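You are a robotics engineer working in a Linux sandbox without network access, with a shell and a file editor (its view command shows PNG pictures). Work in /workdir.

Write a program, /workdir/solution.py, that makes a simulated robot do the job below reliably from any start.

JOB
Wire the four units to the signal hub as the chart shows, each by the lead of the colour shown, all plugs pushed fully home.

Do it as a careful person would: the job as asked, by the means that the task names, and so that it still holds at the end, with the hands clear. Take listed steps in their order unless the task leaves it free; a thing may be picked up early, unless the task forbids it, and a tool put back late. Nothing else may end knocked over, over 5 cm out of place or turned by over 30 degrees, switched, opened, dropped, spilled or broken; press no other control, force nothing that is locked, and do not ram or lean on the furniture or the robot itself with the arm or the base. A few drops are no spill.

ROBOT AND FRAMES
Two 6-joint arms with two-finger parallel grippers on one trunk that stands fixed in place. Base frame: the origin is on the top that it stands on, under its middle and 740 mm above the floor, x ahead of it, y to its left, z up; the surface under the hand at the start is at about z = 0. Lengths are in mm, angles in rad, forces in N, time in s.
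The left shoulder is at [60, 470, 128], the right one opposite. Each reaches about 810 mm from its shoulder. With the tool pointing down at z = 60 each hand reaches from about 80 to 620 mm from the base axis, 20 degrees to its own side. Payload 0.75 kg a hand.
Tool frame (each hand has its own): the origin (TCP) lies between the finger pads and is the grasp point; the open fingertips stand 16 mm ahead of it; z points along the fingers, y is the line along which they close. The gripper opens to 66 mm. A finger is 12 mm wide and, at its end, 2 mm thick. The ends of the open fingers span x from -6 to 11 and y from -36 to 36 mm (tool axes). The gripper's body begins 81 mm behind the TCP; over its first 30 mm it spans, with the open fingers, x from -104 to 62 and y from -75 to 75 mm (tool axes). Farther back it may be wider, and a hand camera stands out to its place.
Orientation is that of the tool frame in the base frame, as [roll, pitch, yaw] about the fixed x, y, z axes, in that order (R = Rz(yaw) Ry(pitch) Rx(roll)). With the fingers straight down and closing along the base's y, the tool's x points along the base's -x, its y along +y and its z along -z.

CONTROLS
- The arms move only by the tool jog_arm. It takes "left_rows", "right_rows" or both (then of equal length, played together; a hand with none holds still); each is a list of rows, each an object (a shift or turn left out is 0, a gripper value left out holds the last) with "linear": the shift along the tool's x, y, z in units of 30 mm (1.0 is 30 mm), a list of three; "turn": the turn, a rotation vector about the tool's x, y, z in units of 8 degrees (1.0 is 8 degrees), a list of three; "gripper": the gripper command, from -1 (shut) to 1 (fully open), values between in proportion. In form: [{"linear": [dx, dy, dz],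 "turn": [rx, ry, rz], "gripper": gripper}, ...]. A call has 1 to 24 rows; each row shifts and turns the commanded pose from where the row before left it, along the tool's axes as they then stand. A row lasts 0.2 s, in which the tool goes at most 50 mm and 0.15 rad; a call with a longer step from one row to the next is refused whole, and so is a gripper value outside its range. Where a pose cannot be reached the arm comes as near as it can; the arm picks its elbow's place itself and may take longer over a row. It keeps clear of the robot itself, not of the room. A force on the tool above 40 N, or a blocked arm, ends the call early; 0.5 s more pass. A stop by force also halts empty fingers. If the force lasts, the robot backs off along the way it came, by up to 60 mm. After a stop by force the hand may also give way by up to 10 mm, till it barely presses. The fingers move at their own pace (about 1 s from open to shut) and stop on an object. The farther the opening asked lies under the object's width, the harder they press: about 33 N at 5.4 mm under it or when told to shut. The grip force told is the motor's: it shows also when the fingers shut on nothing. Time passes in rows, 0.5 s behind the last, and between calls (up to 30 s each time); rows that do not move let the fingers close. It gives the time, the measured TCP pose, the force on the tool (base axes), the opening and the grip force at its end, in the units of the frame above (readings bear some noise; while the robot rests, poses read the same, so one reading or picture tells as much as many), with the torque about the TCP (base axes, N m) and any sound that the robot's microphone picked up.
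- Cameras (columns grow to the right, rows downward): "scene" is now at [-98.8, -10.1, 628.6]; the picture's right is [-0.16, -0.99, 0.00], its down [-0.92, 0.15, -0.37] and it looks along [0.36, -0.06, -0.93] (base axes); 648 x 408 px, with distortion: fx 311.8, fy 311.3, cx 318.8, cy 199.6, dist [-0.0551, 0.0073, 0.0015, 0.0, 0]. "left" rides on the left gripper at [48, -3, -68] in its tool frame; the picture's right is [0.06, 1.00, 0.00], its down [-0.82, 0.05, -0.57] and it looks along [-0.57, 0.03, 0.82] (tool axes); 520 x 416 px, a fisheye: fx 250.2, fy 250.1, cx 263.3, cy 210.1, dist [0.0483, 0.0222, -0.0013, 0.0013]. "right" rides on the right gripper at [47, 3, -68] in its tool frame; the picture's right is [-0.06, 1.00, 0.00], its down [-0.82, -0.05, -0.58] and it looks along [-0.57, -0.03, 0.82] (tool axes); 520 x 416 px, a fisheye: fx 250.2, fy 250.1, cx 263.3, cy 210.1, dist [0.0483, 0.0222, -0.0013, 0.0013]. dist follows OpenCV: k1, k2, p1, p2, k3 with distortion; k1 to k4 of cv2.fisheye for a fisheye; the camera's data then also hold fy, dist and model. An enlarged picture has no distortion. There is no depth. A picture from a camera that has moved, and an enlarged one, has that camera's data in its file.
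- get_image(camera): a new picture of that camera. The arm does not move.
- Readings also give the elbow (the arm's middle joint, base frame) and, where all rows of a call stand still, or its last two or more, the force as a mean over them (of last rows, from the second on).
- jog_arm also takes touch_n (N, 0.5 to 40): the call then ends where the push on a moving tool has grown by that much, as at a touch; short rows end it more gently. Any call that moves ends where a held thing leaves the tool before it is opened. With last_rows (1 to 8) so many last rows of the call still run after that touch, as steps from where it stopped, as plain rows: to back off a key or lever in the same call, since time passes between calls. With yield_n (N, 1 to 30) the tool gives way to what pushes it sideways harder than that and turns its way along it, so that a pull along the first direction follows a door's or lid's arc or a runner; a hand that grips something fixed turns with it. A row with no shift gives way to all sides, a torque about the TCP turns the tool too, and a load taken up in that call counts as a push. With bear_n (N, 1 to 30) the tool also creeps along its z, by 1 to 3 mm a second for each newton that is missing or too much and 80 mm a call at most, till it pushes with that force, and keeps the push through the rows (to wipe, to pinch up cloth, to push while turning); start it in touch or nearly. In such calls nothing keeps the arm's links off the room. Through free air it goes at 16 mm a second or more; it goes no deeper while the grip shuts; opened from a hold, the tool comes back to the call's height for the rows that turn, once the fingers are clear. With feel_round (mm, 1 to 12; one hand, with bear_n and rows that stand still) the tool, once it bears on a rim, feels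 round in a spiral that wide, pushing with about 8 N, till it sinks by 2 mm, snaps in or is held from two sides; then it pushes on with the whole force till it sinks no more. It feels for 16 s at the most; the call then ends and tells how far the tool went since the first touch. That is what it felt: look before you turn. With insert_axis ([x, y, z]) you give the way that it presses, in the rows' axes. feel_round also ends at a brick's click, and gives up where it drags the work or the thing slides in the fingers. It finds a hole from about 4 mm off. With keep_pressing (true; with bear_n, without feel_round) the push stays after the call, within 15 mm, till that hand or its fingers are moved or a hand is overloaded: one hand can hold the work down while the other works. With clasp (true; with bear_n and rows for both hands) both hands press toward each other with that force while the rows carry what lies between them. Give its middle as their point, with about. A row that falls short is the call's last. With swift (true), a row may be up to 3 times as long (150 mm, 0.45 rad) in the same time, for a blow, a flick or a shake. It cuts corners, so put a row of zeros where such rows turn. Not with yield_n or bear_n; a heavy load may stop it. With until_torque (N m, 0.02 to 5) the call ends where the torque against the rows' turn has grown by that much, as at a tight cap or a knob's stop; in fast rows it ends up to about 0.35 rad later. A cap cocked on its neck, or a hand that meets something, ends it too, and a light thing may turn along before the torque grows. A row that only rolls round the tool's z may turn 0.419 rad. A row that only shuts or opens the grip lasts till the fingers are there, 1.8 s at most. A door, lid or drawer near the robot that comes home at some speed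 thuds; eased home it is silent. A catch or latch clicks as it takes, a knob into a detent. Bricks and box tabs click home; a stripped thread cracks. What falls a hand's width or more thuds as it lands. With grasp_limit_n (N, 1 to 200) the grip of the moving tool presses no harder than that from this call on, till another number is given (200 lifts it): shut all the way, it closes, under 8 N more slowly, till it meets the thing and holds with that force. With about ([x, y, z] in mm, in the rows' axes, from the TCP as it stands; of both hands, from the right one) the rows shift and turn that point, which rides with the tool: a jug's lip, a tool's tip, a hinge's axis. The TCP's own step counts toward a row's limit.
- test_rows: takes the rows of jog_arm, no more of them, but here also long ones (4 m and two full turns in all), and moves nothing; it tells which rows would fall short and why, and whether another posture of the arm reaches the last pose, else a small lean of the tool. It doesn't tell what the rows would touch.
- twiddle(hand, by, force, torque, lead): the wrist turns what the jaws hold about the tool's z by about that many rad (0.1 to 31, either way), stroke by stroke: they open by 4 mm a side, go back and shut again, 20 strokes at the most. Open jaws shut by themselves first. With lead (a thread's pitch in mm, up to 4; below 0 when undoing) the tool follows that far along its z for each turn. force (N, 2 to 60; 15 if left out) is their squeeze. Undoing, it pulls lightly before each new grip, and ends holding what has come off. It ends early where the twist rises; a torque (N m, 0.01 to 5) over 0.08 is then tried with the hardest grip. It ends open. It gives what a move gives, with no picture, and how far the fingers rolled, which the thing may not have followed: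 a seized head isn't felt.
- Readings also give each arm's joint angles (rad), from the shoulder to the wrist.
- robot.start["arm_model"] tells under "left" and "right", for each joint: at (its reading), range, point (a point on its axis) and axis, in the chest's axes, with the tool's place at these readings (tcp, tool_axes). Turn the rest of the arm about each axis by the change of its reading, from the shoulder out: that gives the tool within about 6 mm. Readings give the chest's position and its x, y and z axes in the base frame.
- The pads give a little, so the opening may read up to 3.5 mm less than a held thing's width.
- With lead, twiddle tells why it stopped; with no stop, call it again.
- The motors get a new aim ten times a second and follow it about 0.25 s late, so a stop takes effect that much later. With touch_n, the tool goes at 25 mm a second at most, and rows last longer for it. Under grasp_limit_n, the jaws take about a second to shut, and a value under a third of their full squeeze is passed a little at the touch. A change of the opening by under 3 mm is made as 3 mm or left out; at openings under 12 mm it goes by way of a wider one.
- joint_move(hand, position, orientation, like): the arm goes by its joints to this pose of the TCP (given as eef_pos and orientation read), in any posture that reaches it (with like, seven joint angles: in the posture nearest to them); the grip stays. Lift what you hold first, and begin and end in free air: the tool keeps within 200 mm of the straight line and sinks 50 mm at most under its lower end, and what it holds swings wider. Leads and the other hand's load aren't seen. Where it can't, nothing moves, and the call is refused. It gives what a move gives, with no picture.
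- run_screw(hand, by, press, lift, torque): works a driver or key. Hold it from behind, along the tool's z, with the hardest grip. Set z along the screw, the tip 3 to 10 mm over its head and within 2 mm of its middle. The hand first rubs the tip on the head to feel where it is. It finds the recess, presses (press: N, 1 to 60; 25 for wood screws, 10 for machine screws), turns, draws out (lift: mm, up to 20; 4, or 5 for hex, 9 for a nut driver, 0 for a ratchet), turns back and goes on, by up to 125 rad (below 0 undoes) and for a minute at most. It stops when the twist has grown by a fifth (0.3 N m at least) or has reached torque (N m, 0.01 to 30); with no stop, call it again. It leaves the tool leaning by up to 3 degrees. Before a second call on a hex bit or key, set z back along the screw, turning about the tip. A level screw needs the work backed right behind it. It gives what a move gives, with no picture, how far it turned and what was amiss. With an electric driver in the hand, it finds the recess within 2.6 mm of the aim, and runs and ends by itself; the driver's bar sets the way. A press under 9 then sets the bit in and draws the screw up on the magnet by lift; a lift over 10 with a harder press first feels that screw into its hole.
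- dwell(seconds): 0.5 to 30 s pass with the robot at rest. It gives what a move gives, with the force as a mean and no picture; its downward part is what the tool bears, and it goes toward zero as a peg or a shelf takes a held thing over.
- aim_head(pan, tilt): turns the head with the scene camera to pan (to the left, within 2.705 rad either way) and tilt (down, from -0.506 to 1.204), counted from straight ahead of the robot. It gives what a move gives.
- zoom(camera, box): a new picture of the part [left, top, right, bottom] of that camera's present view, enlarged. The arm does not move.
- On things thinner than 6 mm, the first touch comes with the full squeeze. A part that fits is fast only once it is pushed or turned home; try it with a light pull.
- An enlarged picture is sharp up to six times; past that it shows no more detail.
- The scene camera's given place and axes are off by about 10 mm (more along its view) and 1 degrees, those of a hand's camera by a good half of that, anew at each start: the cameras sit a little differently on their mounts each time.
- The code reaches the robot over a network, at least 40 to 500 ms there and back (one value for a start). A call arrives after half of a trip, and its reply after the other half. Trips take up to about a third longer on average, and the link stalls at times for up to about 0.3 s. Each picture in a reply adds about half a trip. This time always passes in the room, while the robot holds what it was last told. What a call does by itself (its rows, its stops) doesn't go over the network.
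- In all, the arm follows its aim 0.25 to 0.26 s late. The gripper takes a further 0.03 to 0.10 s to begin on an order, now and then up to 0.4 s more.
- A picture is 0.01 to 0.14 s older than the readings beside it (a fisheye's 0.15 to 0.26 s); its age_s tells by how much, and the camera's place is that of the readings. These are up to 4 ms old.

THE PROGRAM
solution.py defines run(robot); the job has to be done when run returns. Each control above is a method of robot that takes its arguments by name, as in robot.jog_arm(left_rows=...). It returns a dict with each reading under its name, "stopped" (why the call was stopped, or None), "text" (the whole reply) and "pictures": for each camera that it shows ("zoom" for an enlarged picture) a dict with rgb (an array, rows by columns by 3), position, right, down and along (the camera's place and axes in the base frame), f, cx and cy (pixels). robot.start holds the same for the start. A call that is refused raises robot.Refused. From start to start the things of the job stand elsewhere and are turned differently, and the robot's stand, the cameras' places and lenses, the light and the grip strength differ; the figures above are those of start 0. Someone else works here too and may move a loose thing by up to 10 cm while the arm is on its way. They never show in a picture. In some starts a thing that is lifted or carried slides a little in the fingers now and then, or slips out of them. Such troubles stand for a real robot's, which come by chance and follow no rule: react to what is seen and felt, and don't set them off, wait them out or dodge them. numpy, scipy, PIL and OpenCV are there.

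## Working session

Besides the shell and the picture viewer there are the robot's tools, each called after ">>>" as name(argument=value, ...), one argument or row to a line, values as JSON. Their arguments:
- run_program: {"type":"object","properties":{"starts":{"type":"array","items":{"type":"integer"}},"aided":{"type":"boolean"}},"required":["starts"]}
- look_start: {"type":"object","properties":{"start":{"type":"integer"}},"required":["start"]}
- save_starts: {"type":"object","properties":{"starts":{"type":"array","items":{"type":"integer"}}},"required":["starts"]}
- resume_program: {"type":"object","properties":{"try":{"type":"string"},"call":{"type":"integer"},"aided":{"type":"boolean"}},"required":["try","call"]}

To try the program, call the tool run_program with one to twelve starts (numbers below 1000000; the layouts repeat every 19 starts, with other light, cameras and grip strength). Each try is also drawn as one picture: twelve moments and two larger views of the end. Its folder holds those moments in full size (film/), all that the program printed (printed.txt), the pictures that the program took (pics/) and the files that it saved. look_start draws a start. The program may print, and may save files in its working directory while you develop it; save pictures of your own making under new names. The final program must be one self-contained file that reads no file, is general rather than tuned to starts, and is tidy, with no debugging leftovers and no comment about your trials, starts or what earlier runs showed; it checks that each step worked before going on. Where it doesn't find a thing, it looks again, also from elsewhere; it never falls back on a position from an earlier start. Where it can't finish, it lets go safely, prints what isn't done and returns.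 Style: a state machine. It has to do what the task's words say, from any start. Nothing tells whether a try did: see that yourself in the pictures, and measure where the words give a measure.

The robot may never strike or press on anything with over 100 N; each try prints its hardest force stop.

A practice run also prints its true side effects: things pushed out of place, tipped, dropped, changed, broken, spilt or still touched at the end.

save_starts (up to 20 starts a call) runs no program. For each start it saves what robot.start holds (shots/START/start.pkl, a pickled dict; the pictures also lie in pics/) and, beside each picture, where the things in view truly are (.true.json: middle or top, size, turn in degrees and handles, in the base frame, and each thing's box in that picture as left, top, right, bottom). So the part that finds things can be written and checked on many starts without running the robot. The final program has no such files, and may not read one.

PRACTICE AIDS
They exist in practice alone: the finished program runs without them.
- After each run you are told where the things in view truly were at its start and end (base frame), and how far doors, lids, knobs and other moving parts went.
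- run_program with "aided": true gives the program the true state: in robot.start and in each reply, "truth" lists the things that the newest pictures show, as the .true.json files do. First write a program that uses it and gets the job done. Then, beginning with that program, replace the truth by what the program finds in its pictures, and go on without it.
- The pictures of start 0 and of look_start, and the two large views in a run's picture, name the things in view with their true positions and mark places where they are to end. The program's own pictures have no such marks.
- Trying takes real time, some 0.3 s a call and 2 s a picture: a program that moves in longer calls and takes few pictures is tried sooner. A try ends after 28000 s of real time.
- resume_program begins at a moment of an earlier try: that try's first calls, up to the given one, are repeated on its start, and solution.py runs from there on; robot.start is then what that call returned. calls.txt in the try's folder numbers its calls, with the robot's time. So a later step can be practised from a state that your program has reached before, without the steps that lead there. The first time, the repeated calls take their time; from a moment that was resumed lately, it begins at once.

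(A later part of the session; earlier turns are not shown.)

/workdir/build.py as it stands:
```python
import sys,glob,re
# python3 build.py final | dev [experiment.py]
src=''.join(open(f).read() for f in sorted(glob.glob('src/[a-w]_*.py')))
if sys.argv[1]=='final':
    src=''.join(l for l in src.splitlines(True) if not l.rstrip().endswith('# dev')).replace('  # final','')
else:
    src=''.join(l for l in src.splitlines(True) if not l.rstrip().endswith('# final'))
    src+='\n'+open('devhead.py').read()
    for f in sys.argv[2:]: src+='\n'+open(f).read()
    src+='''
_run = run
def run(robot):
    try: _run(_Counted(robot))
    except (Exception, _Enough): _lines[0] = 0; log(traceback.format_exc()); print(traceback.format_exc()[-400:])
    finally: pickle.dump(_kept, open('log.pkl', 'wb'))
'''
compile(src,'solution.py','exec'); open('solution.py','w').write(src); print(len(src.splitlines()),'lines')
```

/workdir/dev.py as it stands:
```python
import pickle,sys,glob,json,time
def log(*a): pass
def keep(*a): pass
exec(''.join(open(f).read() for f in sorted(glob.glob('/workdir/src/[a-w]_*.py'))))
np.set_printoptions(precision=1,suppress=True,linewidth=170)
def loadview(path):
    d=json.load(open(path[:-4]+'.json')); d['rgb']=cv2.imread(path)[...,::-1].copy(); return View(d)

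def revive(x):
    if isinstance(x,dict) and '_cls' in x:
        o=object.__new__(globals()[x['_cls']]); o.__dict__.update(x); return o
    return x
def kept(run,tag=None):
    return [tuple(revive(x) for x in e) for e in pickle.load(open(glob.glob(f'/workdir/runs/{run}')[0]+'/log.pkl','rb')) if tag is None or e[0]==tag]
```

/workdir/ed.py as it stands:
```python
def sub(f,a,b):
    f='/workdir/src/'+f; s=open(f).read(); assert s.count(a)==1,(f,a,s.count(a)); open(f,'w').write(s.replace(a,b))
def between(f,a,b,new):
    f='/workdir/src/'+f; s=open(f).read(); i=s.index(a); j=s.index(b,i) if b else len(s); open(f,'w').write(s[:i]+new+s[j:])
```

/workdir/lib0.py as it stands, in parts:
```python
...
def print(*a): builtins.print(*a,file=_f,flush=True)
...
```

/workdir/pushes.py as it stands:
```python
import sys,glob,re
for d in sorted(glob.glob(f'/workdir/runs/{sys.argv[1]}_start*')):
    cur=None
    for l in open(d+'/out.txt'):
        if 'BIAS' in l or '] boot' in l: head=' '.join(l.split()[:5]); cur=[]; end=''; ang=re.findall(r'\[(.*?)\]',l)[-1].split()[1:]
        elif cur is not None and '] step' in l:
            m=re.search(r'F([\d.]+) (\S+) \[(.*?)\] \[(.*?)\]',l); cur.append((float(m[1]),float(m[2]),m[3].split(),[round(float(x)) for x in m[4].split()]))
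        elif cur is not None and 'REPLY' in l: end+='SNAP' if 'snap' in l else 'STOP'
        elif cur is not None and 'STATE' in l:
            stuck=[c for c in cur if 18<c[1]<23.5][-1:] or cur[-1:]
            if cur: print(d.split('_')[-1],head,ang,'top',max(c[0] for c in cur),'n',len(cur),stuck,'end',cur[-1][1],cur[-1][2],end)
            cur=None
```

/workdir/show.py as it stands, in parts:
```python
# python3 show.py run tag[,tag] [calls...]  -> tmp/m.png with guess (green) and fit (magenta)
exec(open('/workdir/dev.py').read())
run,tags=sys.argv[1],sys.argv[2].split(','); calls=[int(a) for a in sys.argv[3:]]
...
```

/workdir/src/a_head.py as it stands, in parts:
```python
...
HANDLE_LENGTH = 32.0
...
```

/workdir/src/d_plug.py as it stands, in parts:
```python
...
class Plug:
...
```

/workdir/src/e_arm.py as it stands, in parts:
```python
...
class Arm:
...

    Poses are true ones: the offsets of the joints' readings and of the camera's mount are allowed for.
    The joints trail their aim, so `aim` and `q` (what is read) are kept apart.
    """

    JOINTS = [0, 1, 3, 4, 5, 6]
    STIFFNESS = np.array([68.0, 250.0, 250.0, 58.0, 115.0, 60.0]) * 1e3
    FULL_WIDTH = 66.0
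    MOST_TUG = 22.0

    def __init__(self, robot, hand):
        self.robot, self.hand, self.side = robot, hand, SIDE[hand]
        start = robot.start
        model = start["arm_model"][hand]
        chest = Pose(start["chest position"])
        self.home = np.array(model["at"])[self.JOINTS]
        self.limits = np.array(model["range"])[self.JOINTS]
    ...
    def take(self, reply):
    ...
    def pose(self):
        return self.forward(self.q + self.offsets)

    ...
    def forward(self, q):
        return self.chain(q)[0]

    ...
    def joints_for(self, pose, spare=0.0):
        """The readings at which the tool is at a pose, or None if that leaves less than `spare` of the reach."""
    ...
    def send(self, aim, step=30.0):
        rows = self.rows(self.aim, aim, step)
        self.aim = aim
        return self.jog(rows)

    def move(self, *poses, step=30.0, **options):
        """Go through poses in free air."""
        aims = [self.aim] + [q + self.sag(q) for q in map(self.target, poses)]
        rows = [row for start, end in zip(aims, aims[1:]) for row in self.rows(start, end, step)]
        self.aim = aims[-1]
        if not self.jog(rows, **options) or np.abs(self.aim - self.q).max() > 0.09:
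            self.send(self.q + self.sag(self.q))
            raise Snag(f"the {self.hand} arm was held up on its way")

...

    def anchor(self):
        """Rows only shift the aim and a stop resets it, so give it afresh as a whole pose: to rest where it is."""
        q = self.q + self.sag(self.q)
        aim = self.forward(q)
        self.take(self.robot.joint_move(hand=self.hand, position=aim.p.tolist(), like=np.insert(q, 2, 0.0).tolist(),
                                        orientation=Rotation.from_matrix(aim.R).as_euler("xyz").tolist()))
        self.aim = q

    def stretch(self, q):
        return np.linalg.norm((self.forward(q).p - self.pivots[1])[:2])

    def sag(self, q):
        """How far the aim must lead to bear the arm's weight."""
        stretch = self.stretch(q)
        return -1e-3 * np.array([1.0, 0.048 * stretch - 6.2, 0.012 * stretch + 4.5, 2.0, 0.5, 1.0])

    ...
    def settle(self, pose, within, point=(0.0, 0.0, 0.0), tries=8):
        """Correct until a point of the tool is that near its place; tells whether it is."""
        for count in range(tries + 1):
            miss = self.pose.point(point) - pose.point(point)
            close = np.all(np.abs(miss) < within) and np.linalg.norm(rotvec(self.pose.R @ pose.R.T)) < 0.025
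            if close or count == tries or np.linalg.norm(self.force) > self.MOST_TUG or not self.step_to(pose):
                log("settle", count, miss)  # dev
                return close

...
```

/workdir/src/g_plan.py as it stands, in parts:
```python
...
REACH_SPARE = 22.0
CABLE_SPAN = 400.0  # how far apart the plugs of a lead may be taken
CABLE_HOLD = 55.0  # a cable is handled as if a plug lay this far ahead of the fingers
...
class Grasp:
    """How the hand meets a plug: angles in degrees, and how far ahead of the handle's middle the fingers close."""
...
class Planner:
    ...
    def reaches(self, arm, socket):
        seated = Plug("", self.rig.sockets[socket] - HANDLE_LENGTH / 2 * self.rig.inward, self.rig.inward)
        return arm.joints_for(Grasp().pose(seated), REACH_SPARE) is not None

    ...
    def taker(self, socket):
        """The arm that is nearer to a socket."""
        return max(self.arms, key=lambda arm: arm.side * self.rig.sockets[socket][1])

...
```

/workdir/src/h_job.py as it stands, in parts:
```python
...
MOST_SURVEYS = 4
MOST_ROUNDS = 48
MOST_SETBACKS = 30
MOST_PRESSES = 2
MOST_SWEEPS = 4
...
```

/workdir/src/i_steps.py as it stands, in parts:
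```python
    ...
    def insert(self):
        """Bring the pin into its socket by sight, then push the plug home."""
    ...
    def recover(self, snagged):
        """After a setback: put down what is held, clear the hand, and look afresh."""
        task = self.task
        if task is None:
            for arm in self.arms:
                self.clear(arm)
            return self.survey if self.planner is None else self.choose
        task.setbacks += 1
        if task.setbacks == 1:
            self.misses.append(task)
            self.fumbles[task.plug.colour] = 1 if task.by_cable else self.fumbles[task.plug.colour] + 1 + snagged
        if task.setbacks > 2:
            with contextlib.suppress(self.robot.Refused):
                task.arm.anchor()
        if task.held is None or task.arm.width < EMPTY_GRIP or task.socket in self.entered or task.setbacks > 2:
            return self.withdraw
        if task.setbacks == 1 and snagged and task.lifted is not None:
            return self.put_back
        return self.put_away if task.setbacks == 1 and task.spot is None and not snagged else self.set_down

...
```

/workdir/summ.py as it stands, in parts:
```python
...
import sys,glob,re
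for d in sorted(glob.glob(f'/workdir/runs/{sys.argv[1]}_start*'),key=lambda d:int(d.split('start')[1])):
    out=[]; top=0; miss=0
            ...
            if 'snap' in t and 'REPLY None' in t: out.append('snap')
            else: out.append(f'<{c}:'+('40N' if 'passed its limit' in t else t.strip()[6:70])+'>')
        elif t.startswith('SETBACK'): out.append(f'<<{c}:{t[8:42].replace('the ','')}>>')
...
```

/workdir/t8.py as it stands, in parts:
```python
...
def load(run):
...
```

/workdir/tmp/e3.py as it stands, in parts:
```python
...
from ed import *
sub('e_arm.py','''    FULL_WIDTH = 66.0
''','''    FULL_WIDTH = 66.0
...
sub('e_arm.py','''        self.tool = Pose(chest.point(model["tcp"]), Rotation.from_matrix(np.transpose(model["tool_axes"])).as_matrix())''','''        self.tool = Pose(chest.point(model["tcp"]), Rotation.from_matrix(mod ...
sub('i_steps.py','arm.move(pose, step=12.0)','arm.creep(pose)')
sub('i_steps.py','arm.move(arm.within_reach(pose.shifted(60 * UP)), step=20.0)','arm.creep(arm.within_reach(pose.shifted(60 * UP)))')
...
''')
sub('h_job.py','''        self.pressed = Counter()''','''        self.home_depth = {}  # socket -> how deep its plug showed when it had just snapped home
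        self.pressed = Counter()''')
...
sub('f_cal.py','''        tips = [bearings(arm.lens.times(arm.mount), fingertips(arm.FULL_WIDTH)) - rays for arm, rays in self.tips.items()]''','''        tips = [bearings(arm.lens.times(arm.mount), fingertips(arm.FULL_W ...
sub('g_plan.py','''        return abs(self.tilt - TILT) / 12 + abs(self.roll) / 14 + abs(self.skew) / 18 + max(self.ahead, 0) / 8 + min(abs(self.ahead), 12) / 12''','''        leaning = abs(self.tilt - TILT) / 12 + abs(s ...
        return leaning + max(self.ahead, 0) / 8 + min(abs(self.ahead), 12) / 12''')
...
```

```bash
cd /workdir; cp -r src src_bak6; sed -i "s/else t.strip()\[6:70\])/else 'tug' if 'touch' in t else t.strip()[6:70])/" summ.py; python3 summ.py 034 | sed 's/ e[0-9]* snap [0-9]*//g'; grep -h REPLY runs/034_start*/out.txt | grep -v "snap" | cut -d' ' -f2- | cut -c1-150 | sed 's/[0-9]\+/N/g' | sort | uniq -c | sort -rn | head
```

```text
start39 All plugs are home. 
    | Rblu>6 | Rblu>N(22,-13,-30,0) | Lblu>0 | Lgre>N | Rgre>7 | Lgre>N(24,0,0,-55) | Lgre>2 | Lred>5 | Lred>N | Rred>3(12,0,0,0) <<493:fingers are 0.0 mm apart and d>> | Rred>3(22,13,0,0) | Lyel>4(22,0,-15,0) <<564:fingers are 0.0 mm apart and d>> | Lyel>4(12,0,0,0) | Lyel>1
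start42 All plugs are home. 
    | Rblu>6 | Rblu>N | Lblu>0 | Lgre>N | Rgre>7 | Lgre>2 | Ryel>N(22,0,0,-12) | Lyel>4 | Lyel>1 | Lred>N(24,0,0,-55) | Lred>5 | Lred>N | Rred>3
start43 All plugs are home. 
    | Lgre>N(22,0,15,0) | Rgre>7 | Lgre>2 | Rblu>6 | Lblu>0(22,-13,-30,0) <<303:fingers are 0.0 mm apart and d>> | Lblu>0(12,-13,-15,0) | Lred>5 | Lred>3 | Lyel>4(22,0,-15,0) | Lyel>1
start44 All plugs are home. 
    | Rblu>6 | Rblu>N | Lblu>0 | Lgre>N | Rgre>7 | Lgre>2 | Ryel>N | Lyel>4 | Lyel>1 | Lred>5(22,0,0,-12) | Rred>3(12,0,30,0) <<624:fingers are 0.0 mm apart and d>> <627:stopped in row 2 (right hand): the force on the tool changed by > <<628:right arm was held up on its w>> | Rred>3(12,0,-30,0) <650:stopped in row 6 (right hand): the force on the tool changed by > <<651:right arm was held up on its w>> <660:stopped in row 1 (right hand): the force on the tool changed by > <<661:right arm was held up on its w>> <663:stopped in row 2 (right hand): the force on the tool changed by > <665:stopped in row 2 (right hand): the force on the tool changed by > <<666:right arm was held up on its w>> <669:stopped in row 2 (right hand): the force on the tool changed by > | Lred>N(24,0,0,-55) | Rred>3
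start46 All plugs are home. 
    | Rblu>6 | Rblu>N | Lblu>0 | Lgre>N | Rgre>7 | Rgre>2 | Lred>5 | SWEEP3 | Lyel>N(24,0,0,-55) | Rred>3(12,13,0,0) | Lyel>4 | Lyel>1
start47 All plugs are home. 
    | Lgre>N | Rgre>7 | Rgre>2 | Rblu>6(22,0,0,-12) <<265:held plug cannot be made out>> | Rblu>6 | Rblu>0 <393:stopped in row 1 (right hand): the force on the tool changed by > <<394:right arm was held up on its w>> <397:stopped in row 1 (right hand): the force on the tool changed by > <<398:right arm was held up on its w>> | Lred>5 | Lred>N | Rred>3 | Lyel>4(32,0,-15,-12) <<565:yellow plug does not show wher>> | Lyel>4(22,-13,-15,-12) <<576:yellow plug does not show wher>> | Ryel>N(24,0,0,-55) | Lyel>4(22,0,0,-12) <<610:fingers are 0.0 mm apart and d>> | Lyel>4(12,0,0,0) <635:stopped in row 1 (left hand): the force on the tool changed by a> <<636:left arm was held up on its wa>> | Ryel>N(24,0,0,-55) <653:stopped in row 7 (right hand): the force on the tool changed by > <<654:right arm was held up on its w>> | Lyel>4(22,0,-30
start49 All plugs are home. 
    | Rblu>6 | Rblu>N | Lblu>0 | Lgre>N(22,0,15,0) | Rgre>7 | Lgre>N(24,0,0,-55) | Lgre>2 | Lred>5 | Lred>3 e2 26 | PRESS <561:stopped in row 2 (right hand): the arm was blocked; the commande> 20 | PRESS <592:stopped in row 2 (right hand): the arm was blocked; the commande> 26 5 | Lred>3 | Ryel>N | Lyel>4 | Lyel>1
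start50 All plugs are home. 
    | Rblu>6(22,0,-15,0) | Rblu>0(12,-13,15,5) | Lgre>N | Rgre>7(22,0,15,0) | Lgre>2(22,0,0,-12) <<383:a cable rides on plug>> | Lgre>N(24,0,0,-55) <404:stopped in row 1 (left hand): the force on the tool changed by a> <<405:left arm was held up on its wa>> <412:stopped in row 3 (left hand): the force on the tool changed by a> <<413:left arm was held up on its wa>> <415:stopped in row 3 (left hand): the force on the tool changed by a> | Lgre>2 <<437:a cable rides on plug>> | Lgre>N(24,0,0,-55) <454:stopped in row 1 (left hand): the force on the tool changed by a> <<455:left arm was held up on its wa>> | Lgre>2(22,0,0,-7) <<479:a cable rides on plug>> | Lgre>N(24,0,0,-55) <495:stopped in row 1 (left hand): the force on the tool changed by a> <<496:left arm was held up on its wa>> <503:stopped in row 2 (left hand): the force on the tool changed by a> <<504:left
start51 All plugs are home. 
    | Rblu>6 | Rblu>N | Lblu>0 | Lgre>N | Rgre>7 | Lgre>2(22,0,15,-12) | Lred>5 | Lred>N | Rred>3 | Ryel>N(22,0,0,-12) | Lyel>4 | Lyel>1
start64 All plugs are home. 
    | Rblu>6 | Rblu>N | Lblu>0(22,0,-15,0) | Lgre>N | Rgre>7 | Lgre>2 e4 26 | PRESS 26 | PRESS 26 8 | Lgre>2 <533:stopped in row 2 (left hand): the force on the tool changed by a> <<534:left arm was held up on its wa>> | Lgre>N(24,0,0,-55) | Lgre>2 | Ryel>N | Lyel>4 | Lyel>1 | Lred>5 | Lred>3
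start67 All plugs are home. 
    | Rblu>6 | Rblu>N | Lblu>0 | Lgre>N | Rgre>7 | Lgre>N(22,0,30,11) <<367:a cable rides on plug>> | Lgre>N(24,0,0,-55) | Lgre>2 | Lyel>4(12,-13,0,0) <494:stopped in row 1 (left hand): the force on the tool changed by a> <<495:left arm was held up on its wa>> | Ryel>N(24,0,0,-55) | Lyel>4 | Lyel>1(12,-13,0,0) <622:stopped in row 1 (left hand): the force on the tool changed by a> <<623:left arm was held up on its wa>> <631:stopped in row 2 (left hand): the force on the tool changed by a> <<632:left arm was held up on its wa>> | Lyel>N(24,0,0,-55) | Lyel>N(24,0,0,-55) | Lyel>N(24,0,0,-55) | Lyel>N(24,0,0,-55) | Lyel>1(22,0,30,0) | Lred>5 | Lred>N | Rred>3
start71 All plugs are home. 
    | Rgre>7(12,-13,-30,0) <<100:fingers are 0.0 mm apart and d>> | Lgre>N(22,13,0,0) | Rgre>7 | Lgre>2 <<201:green plug does not show where>> | Rgre>2 <<212:green plug does not show where>> | Lgre>N(24,0,0,-55) <233:stopped in row 2 (left hand): the force on the tool changed by a> <<234:left arm was held up on its wa>> | Rgre>2 | Rblu>6 | Rblu>0 | Lred>5 | Rred>3(12,13,0,0) <<497:fingers are 0.0 mm apart and d>> | Rred>3(22,13,15,0) <<512:fingers are 0.0 mm apart and d>> <515:stopped in row 2 (right hand): the force on the tool changed by > <<516:right arm was held up on its w>> <518:stopped in row 1 (right hand): the force on the tool changed by > <520:stopped in row 3 (right hand): the force on the tool changed by > <<521:right arm was held up on its w>> | Lred>N(24,0,0,-55) | Rred>3 | Lyel>4(12,0,0,5) <632:stopped in row 1
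     18    REPLY stopped in row N (left hand): the force on the tool changed by as much as was asked; the commanded pose now lies on the row's line, as far al
     12    REPLY stopped in row N (right hand): the force on the tool changed by as much as was asked; the commanded pose now lies on the row's line, as far a
      2    REPLY stopped in row N (right hand): the arm was blocked; the commanded pose is now the measured one ['stopped in row N (right hand): the arm was b
```

```bash
cd /workdir; grep -h "changed by as much" runs/034_start50/out.txt | head -1 | cut -c1-330; cat > tmp/d2.py <<'EOF'
exec(open('/workdir/dev.py').read())
import re,glob
for d in sorted(glob.glob(f'/workdir/runs/{sys.argv[1]}_start*')):
    L=open(d+'/out.txt').read().split('\n'); J={e[1]:e for e in pickle.load(open(d+'/log.pkl','rb')) if e[0]=='jog'}
    state=''
    for l in L:
        if 'STATE' in l: state=l.split()[-1]
        if 'changed by as much' in l:
            c=int(l[1:l.index(']')]); p=max(k for k in J if k<c); n=min([k for k in J if k>c])
            print(d.split('start')[1],c,state,re.search(r'row \d+',l)[0],J[c][2][0],'w',J[c][7],'before',J[p][5].round(),'after',J[c][5].round(),'next',J[n][5].round())
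EOF
python3 tmp/d2.py 034
```

```text
[404]    REPLY stopped in row 1 (left hand): the force on the tool changed by as much as was asked; the commanded pose now lies on the row's line, as far along as the tool got ["stopped in row 1 (left hand): the force on the tool changed by as much as was asked; the commanded pose now lies on the row's line, as far along as the 
44 627 withdraw row 2 r w 26.0 before [ 0. -4. -4.] after [ -0. -19.  -3.] next [1. 8. 4.]
44 650 insert row 6 r w 13.7 before [ 0.  2. -7.] after [ -3. -20.  -3.] next [ -2. -18.  -2.]
44 660 withdraw row 1 r w 25.7 before [-0. -7. -3.] after [ -1. -13.  -1.] next [ -2. -13.  -1.]
44 663 withdraw row 2 r w 25.7 before [ -1. -11.  -0.] after [ -2. -20.  -3.] next [1. 7. 2.]
44 665 withdraw row 2 r w 25.7 before [1. 7. 2.] after [ -2. -19.  -2.] next [1. 8. 3.]
44 669 withdraw row 2 r w 25.7 before [ 1. -2.  1.] after [ -3. -19.  -2.] next [0. 4. 1.]
47 393 withdraw row 1 r w 25.7 before [ 1.  2. -6.] after [ -7. -15.  -2.] next [ -7. -14.  -0.]
47 397 withdraw row 1 r w 25.7 before [ 0.  0. -5.] after [3. 7. 3.] next [2. 5. 3.]
47 635 insert row 1 l w 13.7 before [-1.  3. -6.] after [-7. 14. -2.] next [-6. 12. -2.]
47 653 lay_down row 7 r w 3.6 before [ 1.  0. -7.] after [ 5.  7. -1.] next [ 4.  7. -1.]
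47 683 insert row 1 l w 13.7 before [-2.  9. -5.] after [-7. 20. -2.] next [-7. 19. -2.]
50 404 lay_down row 1 l w 2.7 before [ 1. -3. -6.] after [-4. 21. -3.] next [-4. 20. -2.]
50 412 withdraw row 3 l w 25.9 before [-1.  3. -4.] after [-3. 17. -0.] next [-1.  7.  0.]
50 415 withdraw row 3 l w 25.9 before [-2.  7.  1.] after [-0. -1.  1.] next [  2. -13.   4.]
50 454 lay_down row 1 l w 2.7 before [ 1.  0. -6.] after [-4. 21. -2.] next [-5. 20. -3.]
50 495 lay_down row 1 l w 2.7 before [ 0.  7. -5.] after [-4. 21. -2.] next [-4. 20. -3.]
50 503 withdraw row 2 l w 25.9 before [-1.  3. -5.] after [-1.  6.  1.] next [-0.  6.  2.]
50 506 withdraw row 2 l w 25.9 before [-2.  4.  2.] after [-3. 17. -2.] next [-1.  3.  2.]
50 508 withdraw row 2 l w 25.9 before [-1.  3.  2.] after [-5. 18. -2.] next [ 2. -9.  4.]
50 512 withdraw row 2 l w 25.9 before [-3. 14. -3.] after [-4. 14.  0.] next [-3. 16. -1.]
50 541 withdraw row 1 l w 26.5 before [ 1. -2. -1.] after [  4. -15.  -0.] next [  4. -20.  -1.]
64 533 insert row 2 l w 13.7 before [-0. -1. -6.] after [-5. 14. -4.] next [-3. 14. -3.]
67 494 insert row 1 l w 13.6 before [-1. 10. -4.] after [-4. 19. -3.] next [-2. 14. -2.]
67 622 insert row 1 l w 13.6 before [-0.  6. -5.] after [-6. 21. -4.] next [-4. 20. -4.]
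67 631 withdraw row 2 l w 25.6 before [-3.  9. -2.] after [ 3. -6.  3.] next [ 1. -5.  3.]
71 233 lay_down row 2 l w 2.8 before [-0. -2. -5.] after [-8. 18. -3.] next [-10.  16.  -3.]
71 515 withdraw row 2 r w 26.0 before [ 0. -4. -5.] after [-1. 16.  2.] next [ 1.  5. -0.]
71 518 withdraw row 1 r w 26.0 before [ 0.  4. -1.] after [  0. -14.  -0.] next [  1. -10.  -0.]
71 520 withdraw row 3 r w 26.0 before [  1. -10.  -0.] after [  1. -15.  -4.] next [-1. -3.  0.]
71 632 insert row 1 l w 13.7 before [ 0.  0. -6.] after [-2. 19. -3.] next [-2. 18. -3.]
```

```bash
cd /workdir; cat > tmp/d3.py <<'EOF'
exec(open('/workdir/dev.py').read())
import re,glob
def show(run,a,b):
    J=[e for e in pickle.load(open(f'/workdir/runs/{run}/log.pkl','rb')) if e[0]=='jog' and a<=e[1]<=b]
    print(run,[(e[1],e[5].round().astype(int).tolist()) for e in J])
show('033_start45',582,590); show('033_start54',347,352); show('033_start38',616,621)
for s,c in ((39,493),(39,564),(43,303),(44,624),(47,610),(71,100),(71,497),(71,512)):
    show(f'034_start{s}',c-5,c)
    print('    ',[l.strip() for l in open(f'/workdir/runs/034_start{s}/out.txt') if l[0]=='[' and 'settle' in l and c-6<=int(l[1:l.index(']')])<=c])
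F=np.array([e[5] for d in glob.glob('/workdir/runs/034_start*') for e in pickle.load(open(d+'/log.pkl','rb')) if e[0]=='jog'])
print(np.percentile(F[:,2],[0,1,50,99,99.7,100]))
EOF
python3 tmp/d3.py
```

```text
033_start45 [(582, [1, -2, 9]), (583, [1, -3, 13]), (584, [-1, 1, 16]), (585, [-1, 3, 18]), (586, [0, 1, 24]), (587, [0, 1, 30]), (588, [0, 1, 38]), (589, [0, 4, 2]), (590, [0, -2, 2])]
033_start54 [(347, [2, -1, 5]), (348, [-3, -3, 18]), (349, [-9, -6, 28]), (350, [-11, -5, 32]), (351, [-3, -2, 4]), (352, [-2, 0, 0])]
033_start38 [(616, [0, 1, 3]), (617, [2, 1, 9]), (618, [1, 3, 13]), (619, [2, 6, 18]), (620, [3, 5, 20]), (621, [1, 1, 2])]
034_start39 [(490, [5, 23, -2]), (493, [5, 18, -1])]
     ['[490] settle 1 [ 1.4  0.4 -4.9]', '[492] settle 0 [ 1.1 -0.5  3.8]', '[492] settle 0 [ 1.1 -0.5 13.8]']
034_start39 [(561, [2, -23, -2]), (564, [1, -9, -4])]
     ['[561] settle 1 [ 1.1 -1.7 -3.1]', '[563] settle 0 [ 1.4 -0.9  6.2]', '[563] settle 0 [ 1.4 -0.9 16.2]']
034_start43 [(300, [4, -22, -2]), (303, [3, -19, -2])]
     ['[300] settle 1 [ 0.1  1.1 -1.4]', '[302] settle 0 [0.6 1.3 8.6]', '[302] settle 0 [ 0.6  1.3 18.6]']
034_start44 [(620, [0, 3, 3]), (621, [0, -18, -1]), (622, [0, 11, -2]), (623, [1, 23, -1]), (624, [0, 14, 0])]
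     ['[623] settle 4 [ 0.6 -0.2 -3.2]', '[623] settle 0 [ 0.6 -0.2  6.8]']
034_start47 [(607, [10, -22, -1]), (610, [-1, 2, -4])]
     ['[607] settle 1 [ 2.  -0.9 -1.4]', '[609] settle 0 [ 2.2 -0.8  8.1]', '[609] settle 0 [ 2.2 -0.8 18.1]']
034_start71 [(97, [11, 22, -2]), (100, [7, 11, -3])]
     ['[97] settle 1 [ 1.  -1.  -6.9]', '[99] settle 0 [ 0.1 -0.8  3.2]', '[99] settle 0 [ 0.1 -0.8 13.2]']
034_start71 [(494, [0, 23, -2]), (497, [0, 23, -1])]
     ['[494] settle 1 [ 2.7  0.9 -1.5]', '[496] settle 0 [3.  1.  8.3]', '[496] settle 0 [ 3.   1.  18.3]']
034_start71 [(509, [-1, 26, -1]), (512, [-1, 22, -2])]
     ['[509] settle 1 [ 0.5  0.1 -3.2]', '[511] settle 0 [ 1.2 -0.2  7. ]', '[511] settle 0 [ 1.2 -0.2 17. ]']
[-12.9  -6.9   0.1   9.4  14.6  24.3]
```

```bash
cd /workdir; python3 pushes.py 034 | grep -v "SNAP" | cut -c1-200; awk -F'[][]' '$2>=505 && $2<=562' runs/034_start49/out.txt | grep -v "\] fit\|option\|plugs \|\] socket " | cut -c1-110 | tail -48;
```

```text
start49 [520] BIAS left red 3 ['0.2', '-0.'] top 26.0 n 19 [(26.0, 22.3, ['-0.', '-0.1'], [-16, 0, 1])] end 22.3 ['-0.', '-0.1'] 
start49 [554] boot 6.6 [] top 20.0 n 7 [(20.0, 22.3, ['1.9', '-0.5'], [0, -3, 0])] end 22.3 ['1.9', '-0.5'] STOP
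start49 [581] boot 6.6 [] top 26.0 n 11 [(26.0, 22.7, ['1.3', '-0.2'], [-1, -4, 0])] end 22.7 ['1.3', '-0.2'] STOP
start49 [611] boot 13.5 [] top 5.0 n 6 [(5.0, 7.5, ['6.8', '1.3'], [3, 11, -3])] end 7.5 ['6.8', '1.3'] 
start64 [394] BIAS left green 2 ['-0.3', '-1.3'] top 26.0 n 19 [(26.0, 19.6, ['-0.4', '1.1'], [-19, 7, -6])] end 19.6 ['-0.4', '1.1'] 
start64 [428] boot 6.6 [] top 26.0 n 17 [(26.0, 21.7, ['1.4', '0.4'], [-24, -14, 0])] end 21.7 ['1.4', '0.4'] 
start64 [460] boot 6.8 [] top 26.0 n 17 [(26.0, 21.9, ['0.9', '0.2'], [-23, -11, 0])] end 21.9 ['0.9', '0.2'] 
start64 [494] boot 13.7 [] top 8.0 n 5 [(8.0, 24.3, ['14.1', '3.'], [3, 16, 0])] end 24.3 ['14.1', '3.'] 
[509] step 2.0 F0.0 -3.9 [-0.6 -0.9] [-2.4 13.1  0.4]
[510] step 2.0 F0.0 -2.1 [-1.2 -0.6] [ 1.4 -6.   2.1]
[511] step 1.5 F0.0 -0.2 [ 0.1 -1.3] [-1.2  5.6 -0.4]
[512] step 1.8 F0.0 1.4 [ 0.8 -1.5] [-2.1  9.4 -2.1]
[513] step 1.8 F0.0 2.8 [ 0.2 -0.2] [-2.8 11.5 -1.9]
[514] step 1.8 F0.0 4.9 [ 1.1 -0. ] [-2.9 12.6 -1.2]
[515] step 1.8 F0.0 4.9 [0.8 0.2] [-3.8 14.6 -1.2]
[516] step 1.8 F0.5 5.0 [0.8 0.2] [-4.2  9.7 -0.1]
[517] step 1.8 F1.0 5.2 [0.8 0.2] [-4.9 14.1 -0.2]
[518] step 1.8 F2.0 8.5 [ 0.7 -0.2] [-3.9 11.9 -0.8]
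[520] held [-0.1  0.7 11.7] [-42.8   0.9  28.7] 21.67
[520] BIAS left red 3 [ 0.   0.6 -0.3] [57.3  0.2 -0. ] 9.04
[521] step 2.0 F2.0 12.1 [-0.   0.2] [-4.7 13.7 -1.6]
[522] step 2.0 F2.0 12.6 [-0.4  0.2] [-7.7 17.3  0.1]
[523] step 2.0 F5.0 14.0 [-0.2  0.4] [-8.9 15.4 -1.2]
[524] step 2.0 F8.0 19.9 [0.3 0.3] [-6.3 -4.9  1.1]
[525] step 2.0 F8.0 20.5 [0.4 0.3] [-12.1  15.6  -1.5]
[526] step 2.0 F11.0 21.1 [0.4 0.5] [-15.   15.5  -0.4]
[527] step 2.0 F14.0 22.0 [-0.   0.1] [-14.6  -4.6   4.3]
[528] step 2.0 F17.0 22.0 [-0. -0.] [-14.6  -5.2   5.6]
[529] step 2.0 F20.0 22.0 [-0.  -0.1] [-17.7   6.8   5.8]
[530] step 2.0 F23.0 22.1 [-0.  -0.1] [-18.4   3.8   3.8]
[531] step 2.0 F26.0 22.1 [ 0.1 -0.1] [-19.3  15.7  -3.1]
[532] step 2.0 F26.0 22.1 [-0. -0.] [-21.   17.1   0. ]
[533] step 2.0 F26.0 22.1 [-0.  -0.2] [-18.3   5.1   8.2]
[534] step 2.0 F26.0 22.2 [-0.  -0.1] [-18.6   2.1   4.9]
[535] step 2.0 F26.0 22.2 [-0.  -0.1] [-17.6   7.6  -2.4]
[536] step 2.0 F26.0 22.2 [-0.  -0.1] [-20.   17.    0.4]
[537] step 2.0 F26.0 22.2 [-0.  -0.2] [-18.7  11.7   3.5]
[538] step 2.0 F26.0 22.3 [-0.  -0.2] [-19.8  11.9   3. ]
[539] step 2.0 F26.0 22.3 [-0.  -0.1] [-15.9  -0.4   0.7]
[540] STATE withdraw
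[545] STATE choose
[547] ROUND 10 home [0, 2, 5, 6, 7] {0: 30.5, 2: 32.0, 3: 22.5, 5: 32.0, 6: 30.0, 7: 29.0}
[547] STATE press
[551] lying [282.6 -47.9  32.8] 0.66 -0.73 moved [-0.1  0.3 -1.2]
[552] settle 1 [ 0.2  1.1 -0.1]
[553] settle 1 [ 0.6 -0.7 -0.3]
[554] boot 6.6
[555] step 2.0 F2.0 21.9 [ 1.8 -0.4] [ -7.5 -12.3   1.1]
[556] step 2.0 F5.0 22.0 [ 2.  -0.4] [-8.  -4.2  1.4]
[557] step 2.0 F8.0 22.0 [ 2.1 -0.5] [-12.5  -3.1   2.3]
[558] step 2.0 F11.0 22.0 [ 2.3 -0.5] [-14.4  -1.1   4.1]
[559] step 2.0 F14.0 22.0 [ 2.3 -0.6] [-19.2  -5.2   2.7]
[560] step 2.0 F17.0 22.1 [ 2.6 -0.7] [-19.7   0.6   4.6]
[561]    REPLY stopped in row 2 (right hand): the arm was blocked; the commanded pose is now the measured one 
[561] step 2.0 F20.0 22.3 [ 1.9 -0.5] [-0.1 -3.4  0.5]
[562] STATE withdraw
```

```bash
cd /workdir; grep -n "STATE\|BIAS" runs/034_start64/out.txt | sed -n 28,50p | cut -c1-100; awk -F'[][]' '$2>=385 && $2<=470' runs/034_start64/out.txt | grep "step\|BIAS\|lying\|boot\|ROUND" | cut -c1-90 | head -60
```

```text
353:[352] STATE insert
405:[394] BIAS left green 2 [0.  0.3 0.2] [57.3 -0.3 -1.3] 7.49
425:[414] STATE withdraw
426:[419] STATE choose
430:[421] STATE press
455:[446] STATE withdraw
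456:[451] STATE choose
460:[453] STATE press
485:[478] STATE withdraw
486:[483] STATE choose
490:[485] STATE unplug
503:[500] STATE put_away
504:[501] STATE lay_down
511:[506] STATE withdraw
512:[511] STATE choose
521:[513] STATE pick
538:[532] STATE insert
541:[534] STATE recover
542:[534] STATE put_back
543:[534] STATE set_down
546:[536] STATE withdraw
547:[541] STATE choose
554:[543] STATE pick
[385] step 1.8 F0.0 2.1 [ 0.  -1.9] [-0.8  1.6 -1.3]
[386] step 1.8 F0.0 2.9 [ 0.5 -1.7] [-1.5  1.  -1.4]
[387] step 1.8 F0.0 3.2 [ 0.6 -1.8] [-2.9  7.6 -2.1]
[388] step 1.8 F0.5 3.4 [ 0.8 -1.8] [-1.3 -0.5 -1.8]
[389] step 1.8 F1.0 3.7 [ 0.8 -1.5] [-2.3  5.3 -1.6]
[390] step 1.8 F2.0 4.1 [ 0.5 -1.4] [-3.2  5.4 -2.9]
[391] step 1.8 F4.0 6.5 [ 0.8 -0.2] [-5.3  3.9 -2.9]
[392] step 1.8 F4.0 7.5 [0.6 1.1] [-7.3 10.  -4.3]
[394] BIAS left green 2 [0.  0.3 0.2] [57.3 -0.3 -1.3] 7.49
[395] step 2.0 F2.0 8.1 [-0.4  1.3] [-3.8  2.4 -2.5]
[396] step 2.0 F5.0 11.6 [-0.4  1.4] [-5.6  1.5 -1.6]
[397] step 2.0 F5.0 11.8 [-0.3  1.4] [-8.9 10.2 -3.3]
[398] step 2.0 F8.0 12.5 [-0.3  1.5] [-11.2   7.8  -1.1]
[399] step 2.0 F11.0 13.3 [-0.3  1.4] [-14.5  12.7  -4.6]
[400] step 2.0 F14.0 14.2 [-0.1  1.5] [-18.6  13.1  -3.8]
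[401] step 2.0 F17.0 17.4 [0.2 1.3] [-15.1   2.3  -3.2]
[402] step 2.0 F17.0 17.6 [0.2 1.3] [-19.2   7.7  -3. ]
[403] step 2.0 F20.0 17.9 [0.  1.1] [-20.2  10.5   0.8]
[404] step 2.0 F23.0 18.7 [-0.3  1.2] [-18.1   3.3  -1. ]
[405] step 2.0 F26.0 18.9 [-0.4  1.1] [-19.4   7.9  -5.4]
[406] step 2.0 F26.0 18.9 [-0.4  1.1] [-18.1   2.7   0.3]
[407] step 2.0 F26.0 19.0 [-0.3  1.1] [-19.    4.5   2.1]
[408] step 2.0 F26.0 19.3 [-0.4  1.2] [-20.2   5.5  -1.1]
[409] step 2.0 F26.0 19.4 [-0.4  1.2] [-18.    3.   -5.1]
[410] step 2.0 F26.0 19.4 [-0.4  1.2] [-19.1   2.7  -0.5]
[411] step 2.0 F26.0 19.5 [-0.4  1.2] [-20.6  11.4   1.6]
[412] step 2.0 F26.0 19.5 [-0.4  1.1] [-20.6   6.4   0.2]
[413] step 2.0 F26.0 19.6 [-0.4  1.1] [-19.4   6.6  -5.5]
[421] ROUND 7 home [0, 6, 7] {0: 33.0, 2: 19.5, 6: 31.5, 7: 32.5}
[425] lying [329.9  -6.6  31. ] 0.15 1.42 moved [ 1.8  0.  -3. ]
[428] boot 6.6
[429] step 2.0 F2.0 21.3 [0.9 0.2] [ -7.9 -13.6   2.6]
[430] step 2.0 F5.0 21.4 [0.9 0.2] [-10.8 -13.    2.1]
[431] step 2.0 F8.0 21.4 [0.9 0.3] [-14.8 -16.5   2. ]
[432] step 2.0 F11.0 21.5 [0.9 0.3] [-16.   -7.3   3.5]
[433] step 2.0 F14.0 21.5 [0.9 0.3] [-18.1  -3.    5.1]
[434] step 2.0 F17.0 21.6 [0.9 0.3] [-22.2  -7.7   3.3]
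[435] step 2.0 F20.0 21.6 [1.1 0.1] [-20.1  -2.6   9.7]
[436] step 2.0 F23.0 21.7 [1.2 0.1] [-25.  -16.4   2.3]
[437] step 2.0 F26.0 21.7 [1.3 0.2] [-23.7 -10.5  -1.4]
[438] step 2.0 F26.0 21.7 [1.3 0.3] [-25.5 -17.2   1.5]
[439] step 2.0 F26.0 21.7 [1.4 0.2] [-21.4  -3.    9.3]
[440] step 2.0 F26.0 21.8 [1.4 0.2] [-26.1 -13.9   3.3]
[441] step 2.0 F26.0 21.7 [1.4 0.4] [-24.3 -12.8   0.1]
[442] step 2.0 F26.0 21.7 [1.4 0.4] [-22.7  -8.5   4.8]
[443] step 2.0 F26.0 21.7 [1.4 0.3] [-23.   -6.9   9.4]
[444] step 2.0 F26.0 21.7 [1.5 0.3] [-24.6 -16.1   3.7]
[445] step 2.0 F26.0 21.7 [1.4 0.4] [-23.7 -13.7   0. ]
[453] ROUND 8 home [0, 6, 7] {0: 33.0, 2: 20.0, 6: 31.5, 7: 32.5}
[457] lying [329.9  -6.   31. ] -0.55 1.25 moved [ 1.3  0.6 -3. ]
[460] boot 6.8
[461] step 2.0 F2.0 21.3 [0.3 0.2] [-7.9 -9.6  3.2]
[462] step 2.0 F5.0 21.6 [0.7 0. ] [-11.1  -9.2   4.2]
[463] step 2.0 F8.0 21.6 [0.6 0. ] [-14.9 -11.4   3.4]
[464] step 2.0 F11.0 21.7 [0.6 0.1] [-16.9  -8.9   4.1]
[465] step 2.0 F14.0 21.7 [0.5 0.1] [-21.4 -13.6   3.9]
[466] step 2.0 F17.0 21.8 [0.5 0.2] [-24.1 -12.9   4. ]
[467] step 2.0 F20.0 21.8 [ 0.5 -0.1] [-24.8 -13.    6. ]
[468] step 2.0 F23.0 21.8 [ 0.6 -0.1] [-25.5 -18.3   3.1]
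[469] step 2.0 F25.5 21.8 [0.7 0.1] [-25.  -16.   -0.8]
```

```bash
cd /workdir; cat > tmp/d4.py <<'EOF'
import glob,re,sys,collections,numpy as np
S=collections.defaultdict(list); P=collections.defaultdict(list)
for d in sorted(sum([glob.glob(f'runs/{r}_start*') for r in sys.argv[1:]],[])):
    cur=None; rig=None; np_=0
    for l in open(d+'/out.txt'):
        if '] rig' in l: rig=[float(x) for x in re.search(r'rig \[(.*?)\]',l)[1].split()]
        if 'BIAS' in l:
            t=l.split(); s=int(t[4]); y=rig[1]+([69,23,-23,-69]+rig[3:])[s]; dy=470-y if t[2]=='left' else 470+y
            cur=[S[int(dy//25*25)],0,False]; np_=0
        elif 'STATE press' in l: np_+=1; cur=[P[np_],0,False]
        elif cur and '] step' in l: cur[1]=max(cur[1],float(re.search(r'F([\d.]+)',l)[1]))
        elif cur and 'REPLY' in l and 'snap' in l: cur[2]=True
        elif cur and 'STATE' in l: cur[0].append((cur[1],cur[2])); cur=None
for T in S,P:
    for k in sorted(T): v=np.array(T[k]); print(k,len(v),'fail',int((v[:,1]==0).sum()),'force',np.percentile(v[:,0],[50,90]).round())
EOF
python3 tmp/d4.py 027 032 033 034
```

```text
Traceback (most recent call last):
  File "/workdir/tmp/d4.py", line 6, in <module>
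    if '] rig' in l: rig=[float(x) for x in re.search(r'rig \[(.*?)\]',l)[1].split()]
                                            ~~~~~~~~~~~~~~~~~~~~~~~~~~~~~^^^
TypeError: 'NoneType' object is not subscriptable
```

```bash
cd /workdir; sed -i "s/if '\] rig' in l:/if '] rig [' in l:/" tmp/d4.py; python3 tmp/d4.py 027 032 033 034
```

```text
100 37 fail 0 force [14. 20.]
150 39 fail 0 force [14. 20.]
225 39 fail 1 force [14. 20.]
275 40 fail 0 force [17. 20.]
350 10 fail 0 force [17. 17.]
375 29 fail 0 force [17. 20.]
400 25 fail 0 force [17. 20.]
425 28 fail 0 force [17. 17.]
450 29 fail 0 force [17. 20.]
475 11 fail 1 force [20. 23.]
500 22 fail 3 force [23. 26.]
525 3 fail 1 force [23. 25.]
1 6 fail 3 force [20. 26.]
2 3 fail 3 force [26. 26.]
```

```bash
cd /workdir; cat > tmp/e4.py <<'EOF'
import sys; sys.path.insert(0,'/workdir')
from ed import *
sub('e_arm.py','MOST_TUG = 22.0','MOST_TUG = 35.0')
sub('e_arm.py','np.linalg.norm(self.force) > self.MOST_TUG','self.force[2] > self.MOST_BEARING')
sub('e_arm.py','''    MOST_TUG = 35.0
''','''    MOST_TUG = 35.0  # the joints' friction alone can read as nearly this much
    MOST_BEARING = 15.0  # with more force from below, the fingers have landed on something
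''')
sub('e_arm.py','''            self.send(self.q + self.sag(self.q))
            raise Snag''','''            self.anchor()
            raise Snag''')
between('e_arm.py','    def anchor(self):','    def stretch','''    def anchor(self):
        """Rest where the arm is. Rows only shift the aim and a stop resets it, so it is given as a whole pose."""
        q = self.q + self.sag(self.q)
        aim = self.forward(q)
        try:
            self.take(self.robot.joint_move(hand=self.hand, position=aim.p.tolist(), like=np.insert(q, 2, 0.0).tolist(),
                                            orientation=Rotation.from_matrix(aim.R).as_euler("xyz").tolist()))
            log("ANCHOR", np.abs(q - self.sag(q) - self.q).max() * 1e3, self.pose.p, self.reply["stopped"]) if self.pose.p[2] < 240 else None  # dev
            self.aim = q
        except self.robot.Refused:
            log("ANCHOR refused", self.pose.p)  # dev
            self.send(q)

''')
sub('i_steps.py','''        if task.setbacks > 2:
            with contextlib.suppress(self.robot.Refused):
                task.arm.anchor()
''','')
sub('g_plan.py','''        seated = Plug("", self.rig.sockets[socket] - HANDLE_LENGTH / 2 * self.rig.inward, self.rig.inward)
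        return arm.joints_for(Grasp().pose(seated), REACH_SPARE) is not None''','''        """Whether an arm can push a plug home in a socket."""
        seated = Plug("", self.rig.sockets[socket] - HANDLE_LENGTH / 2 * self.rig.inward, self.rig.inward)
        firm = arm is self.taker(socket) or abs(seated.centre[1] - arm.pivots[0, 1]) < LONGEST_LEVER
        return firm and arm.joints_for(Grasp().pose(seated), REACH_SPARE) is not None''')
sub('g_plan.py','''CABLE_SPAN =''','''LONGEST_LEVER = 490.0  # farther to the side of its shoulder, an arm is too soft to push a plug home
CABLE_SPAN =''')
sub('h_job.py','MOST_ROUNDS = 48','MOST_ROUNDS = 80')
sub('h_job.py','MOST_SETBACKS = 30','MOST_SETBACKS = 60')
sub('h_job.py','MOST_PRESSES = 2','MOST_PRESSES = 1')
EOF
python3 tmp/e4.py; sed -i "s/else 'tug' if 'touch' in t/else 'tug' if 'changed by' in t/" summ.py; python3 build.py dev
```

```text
1891 lines
```

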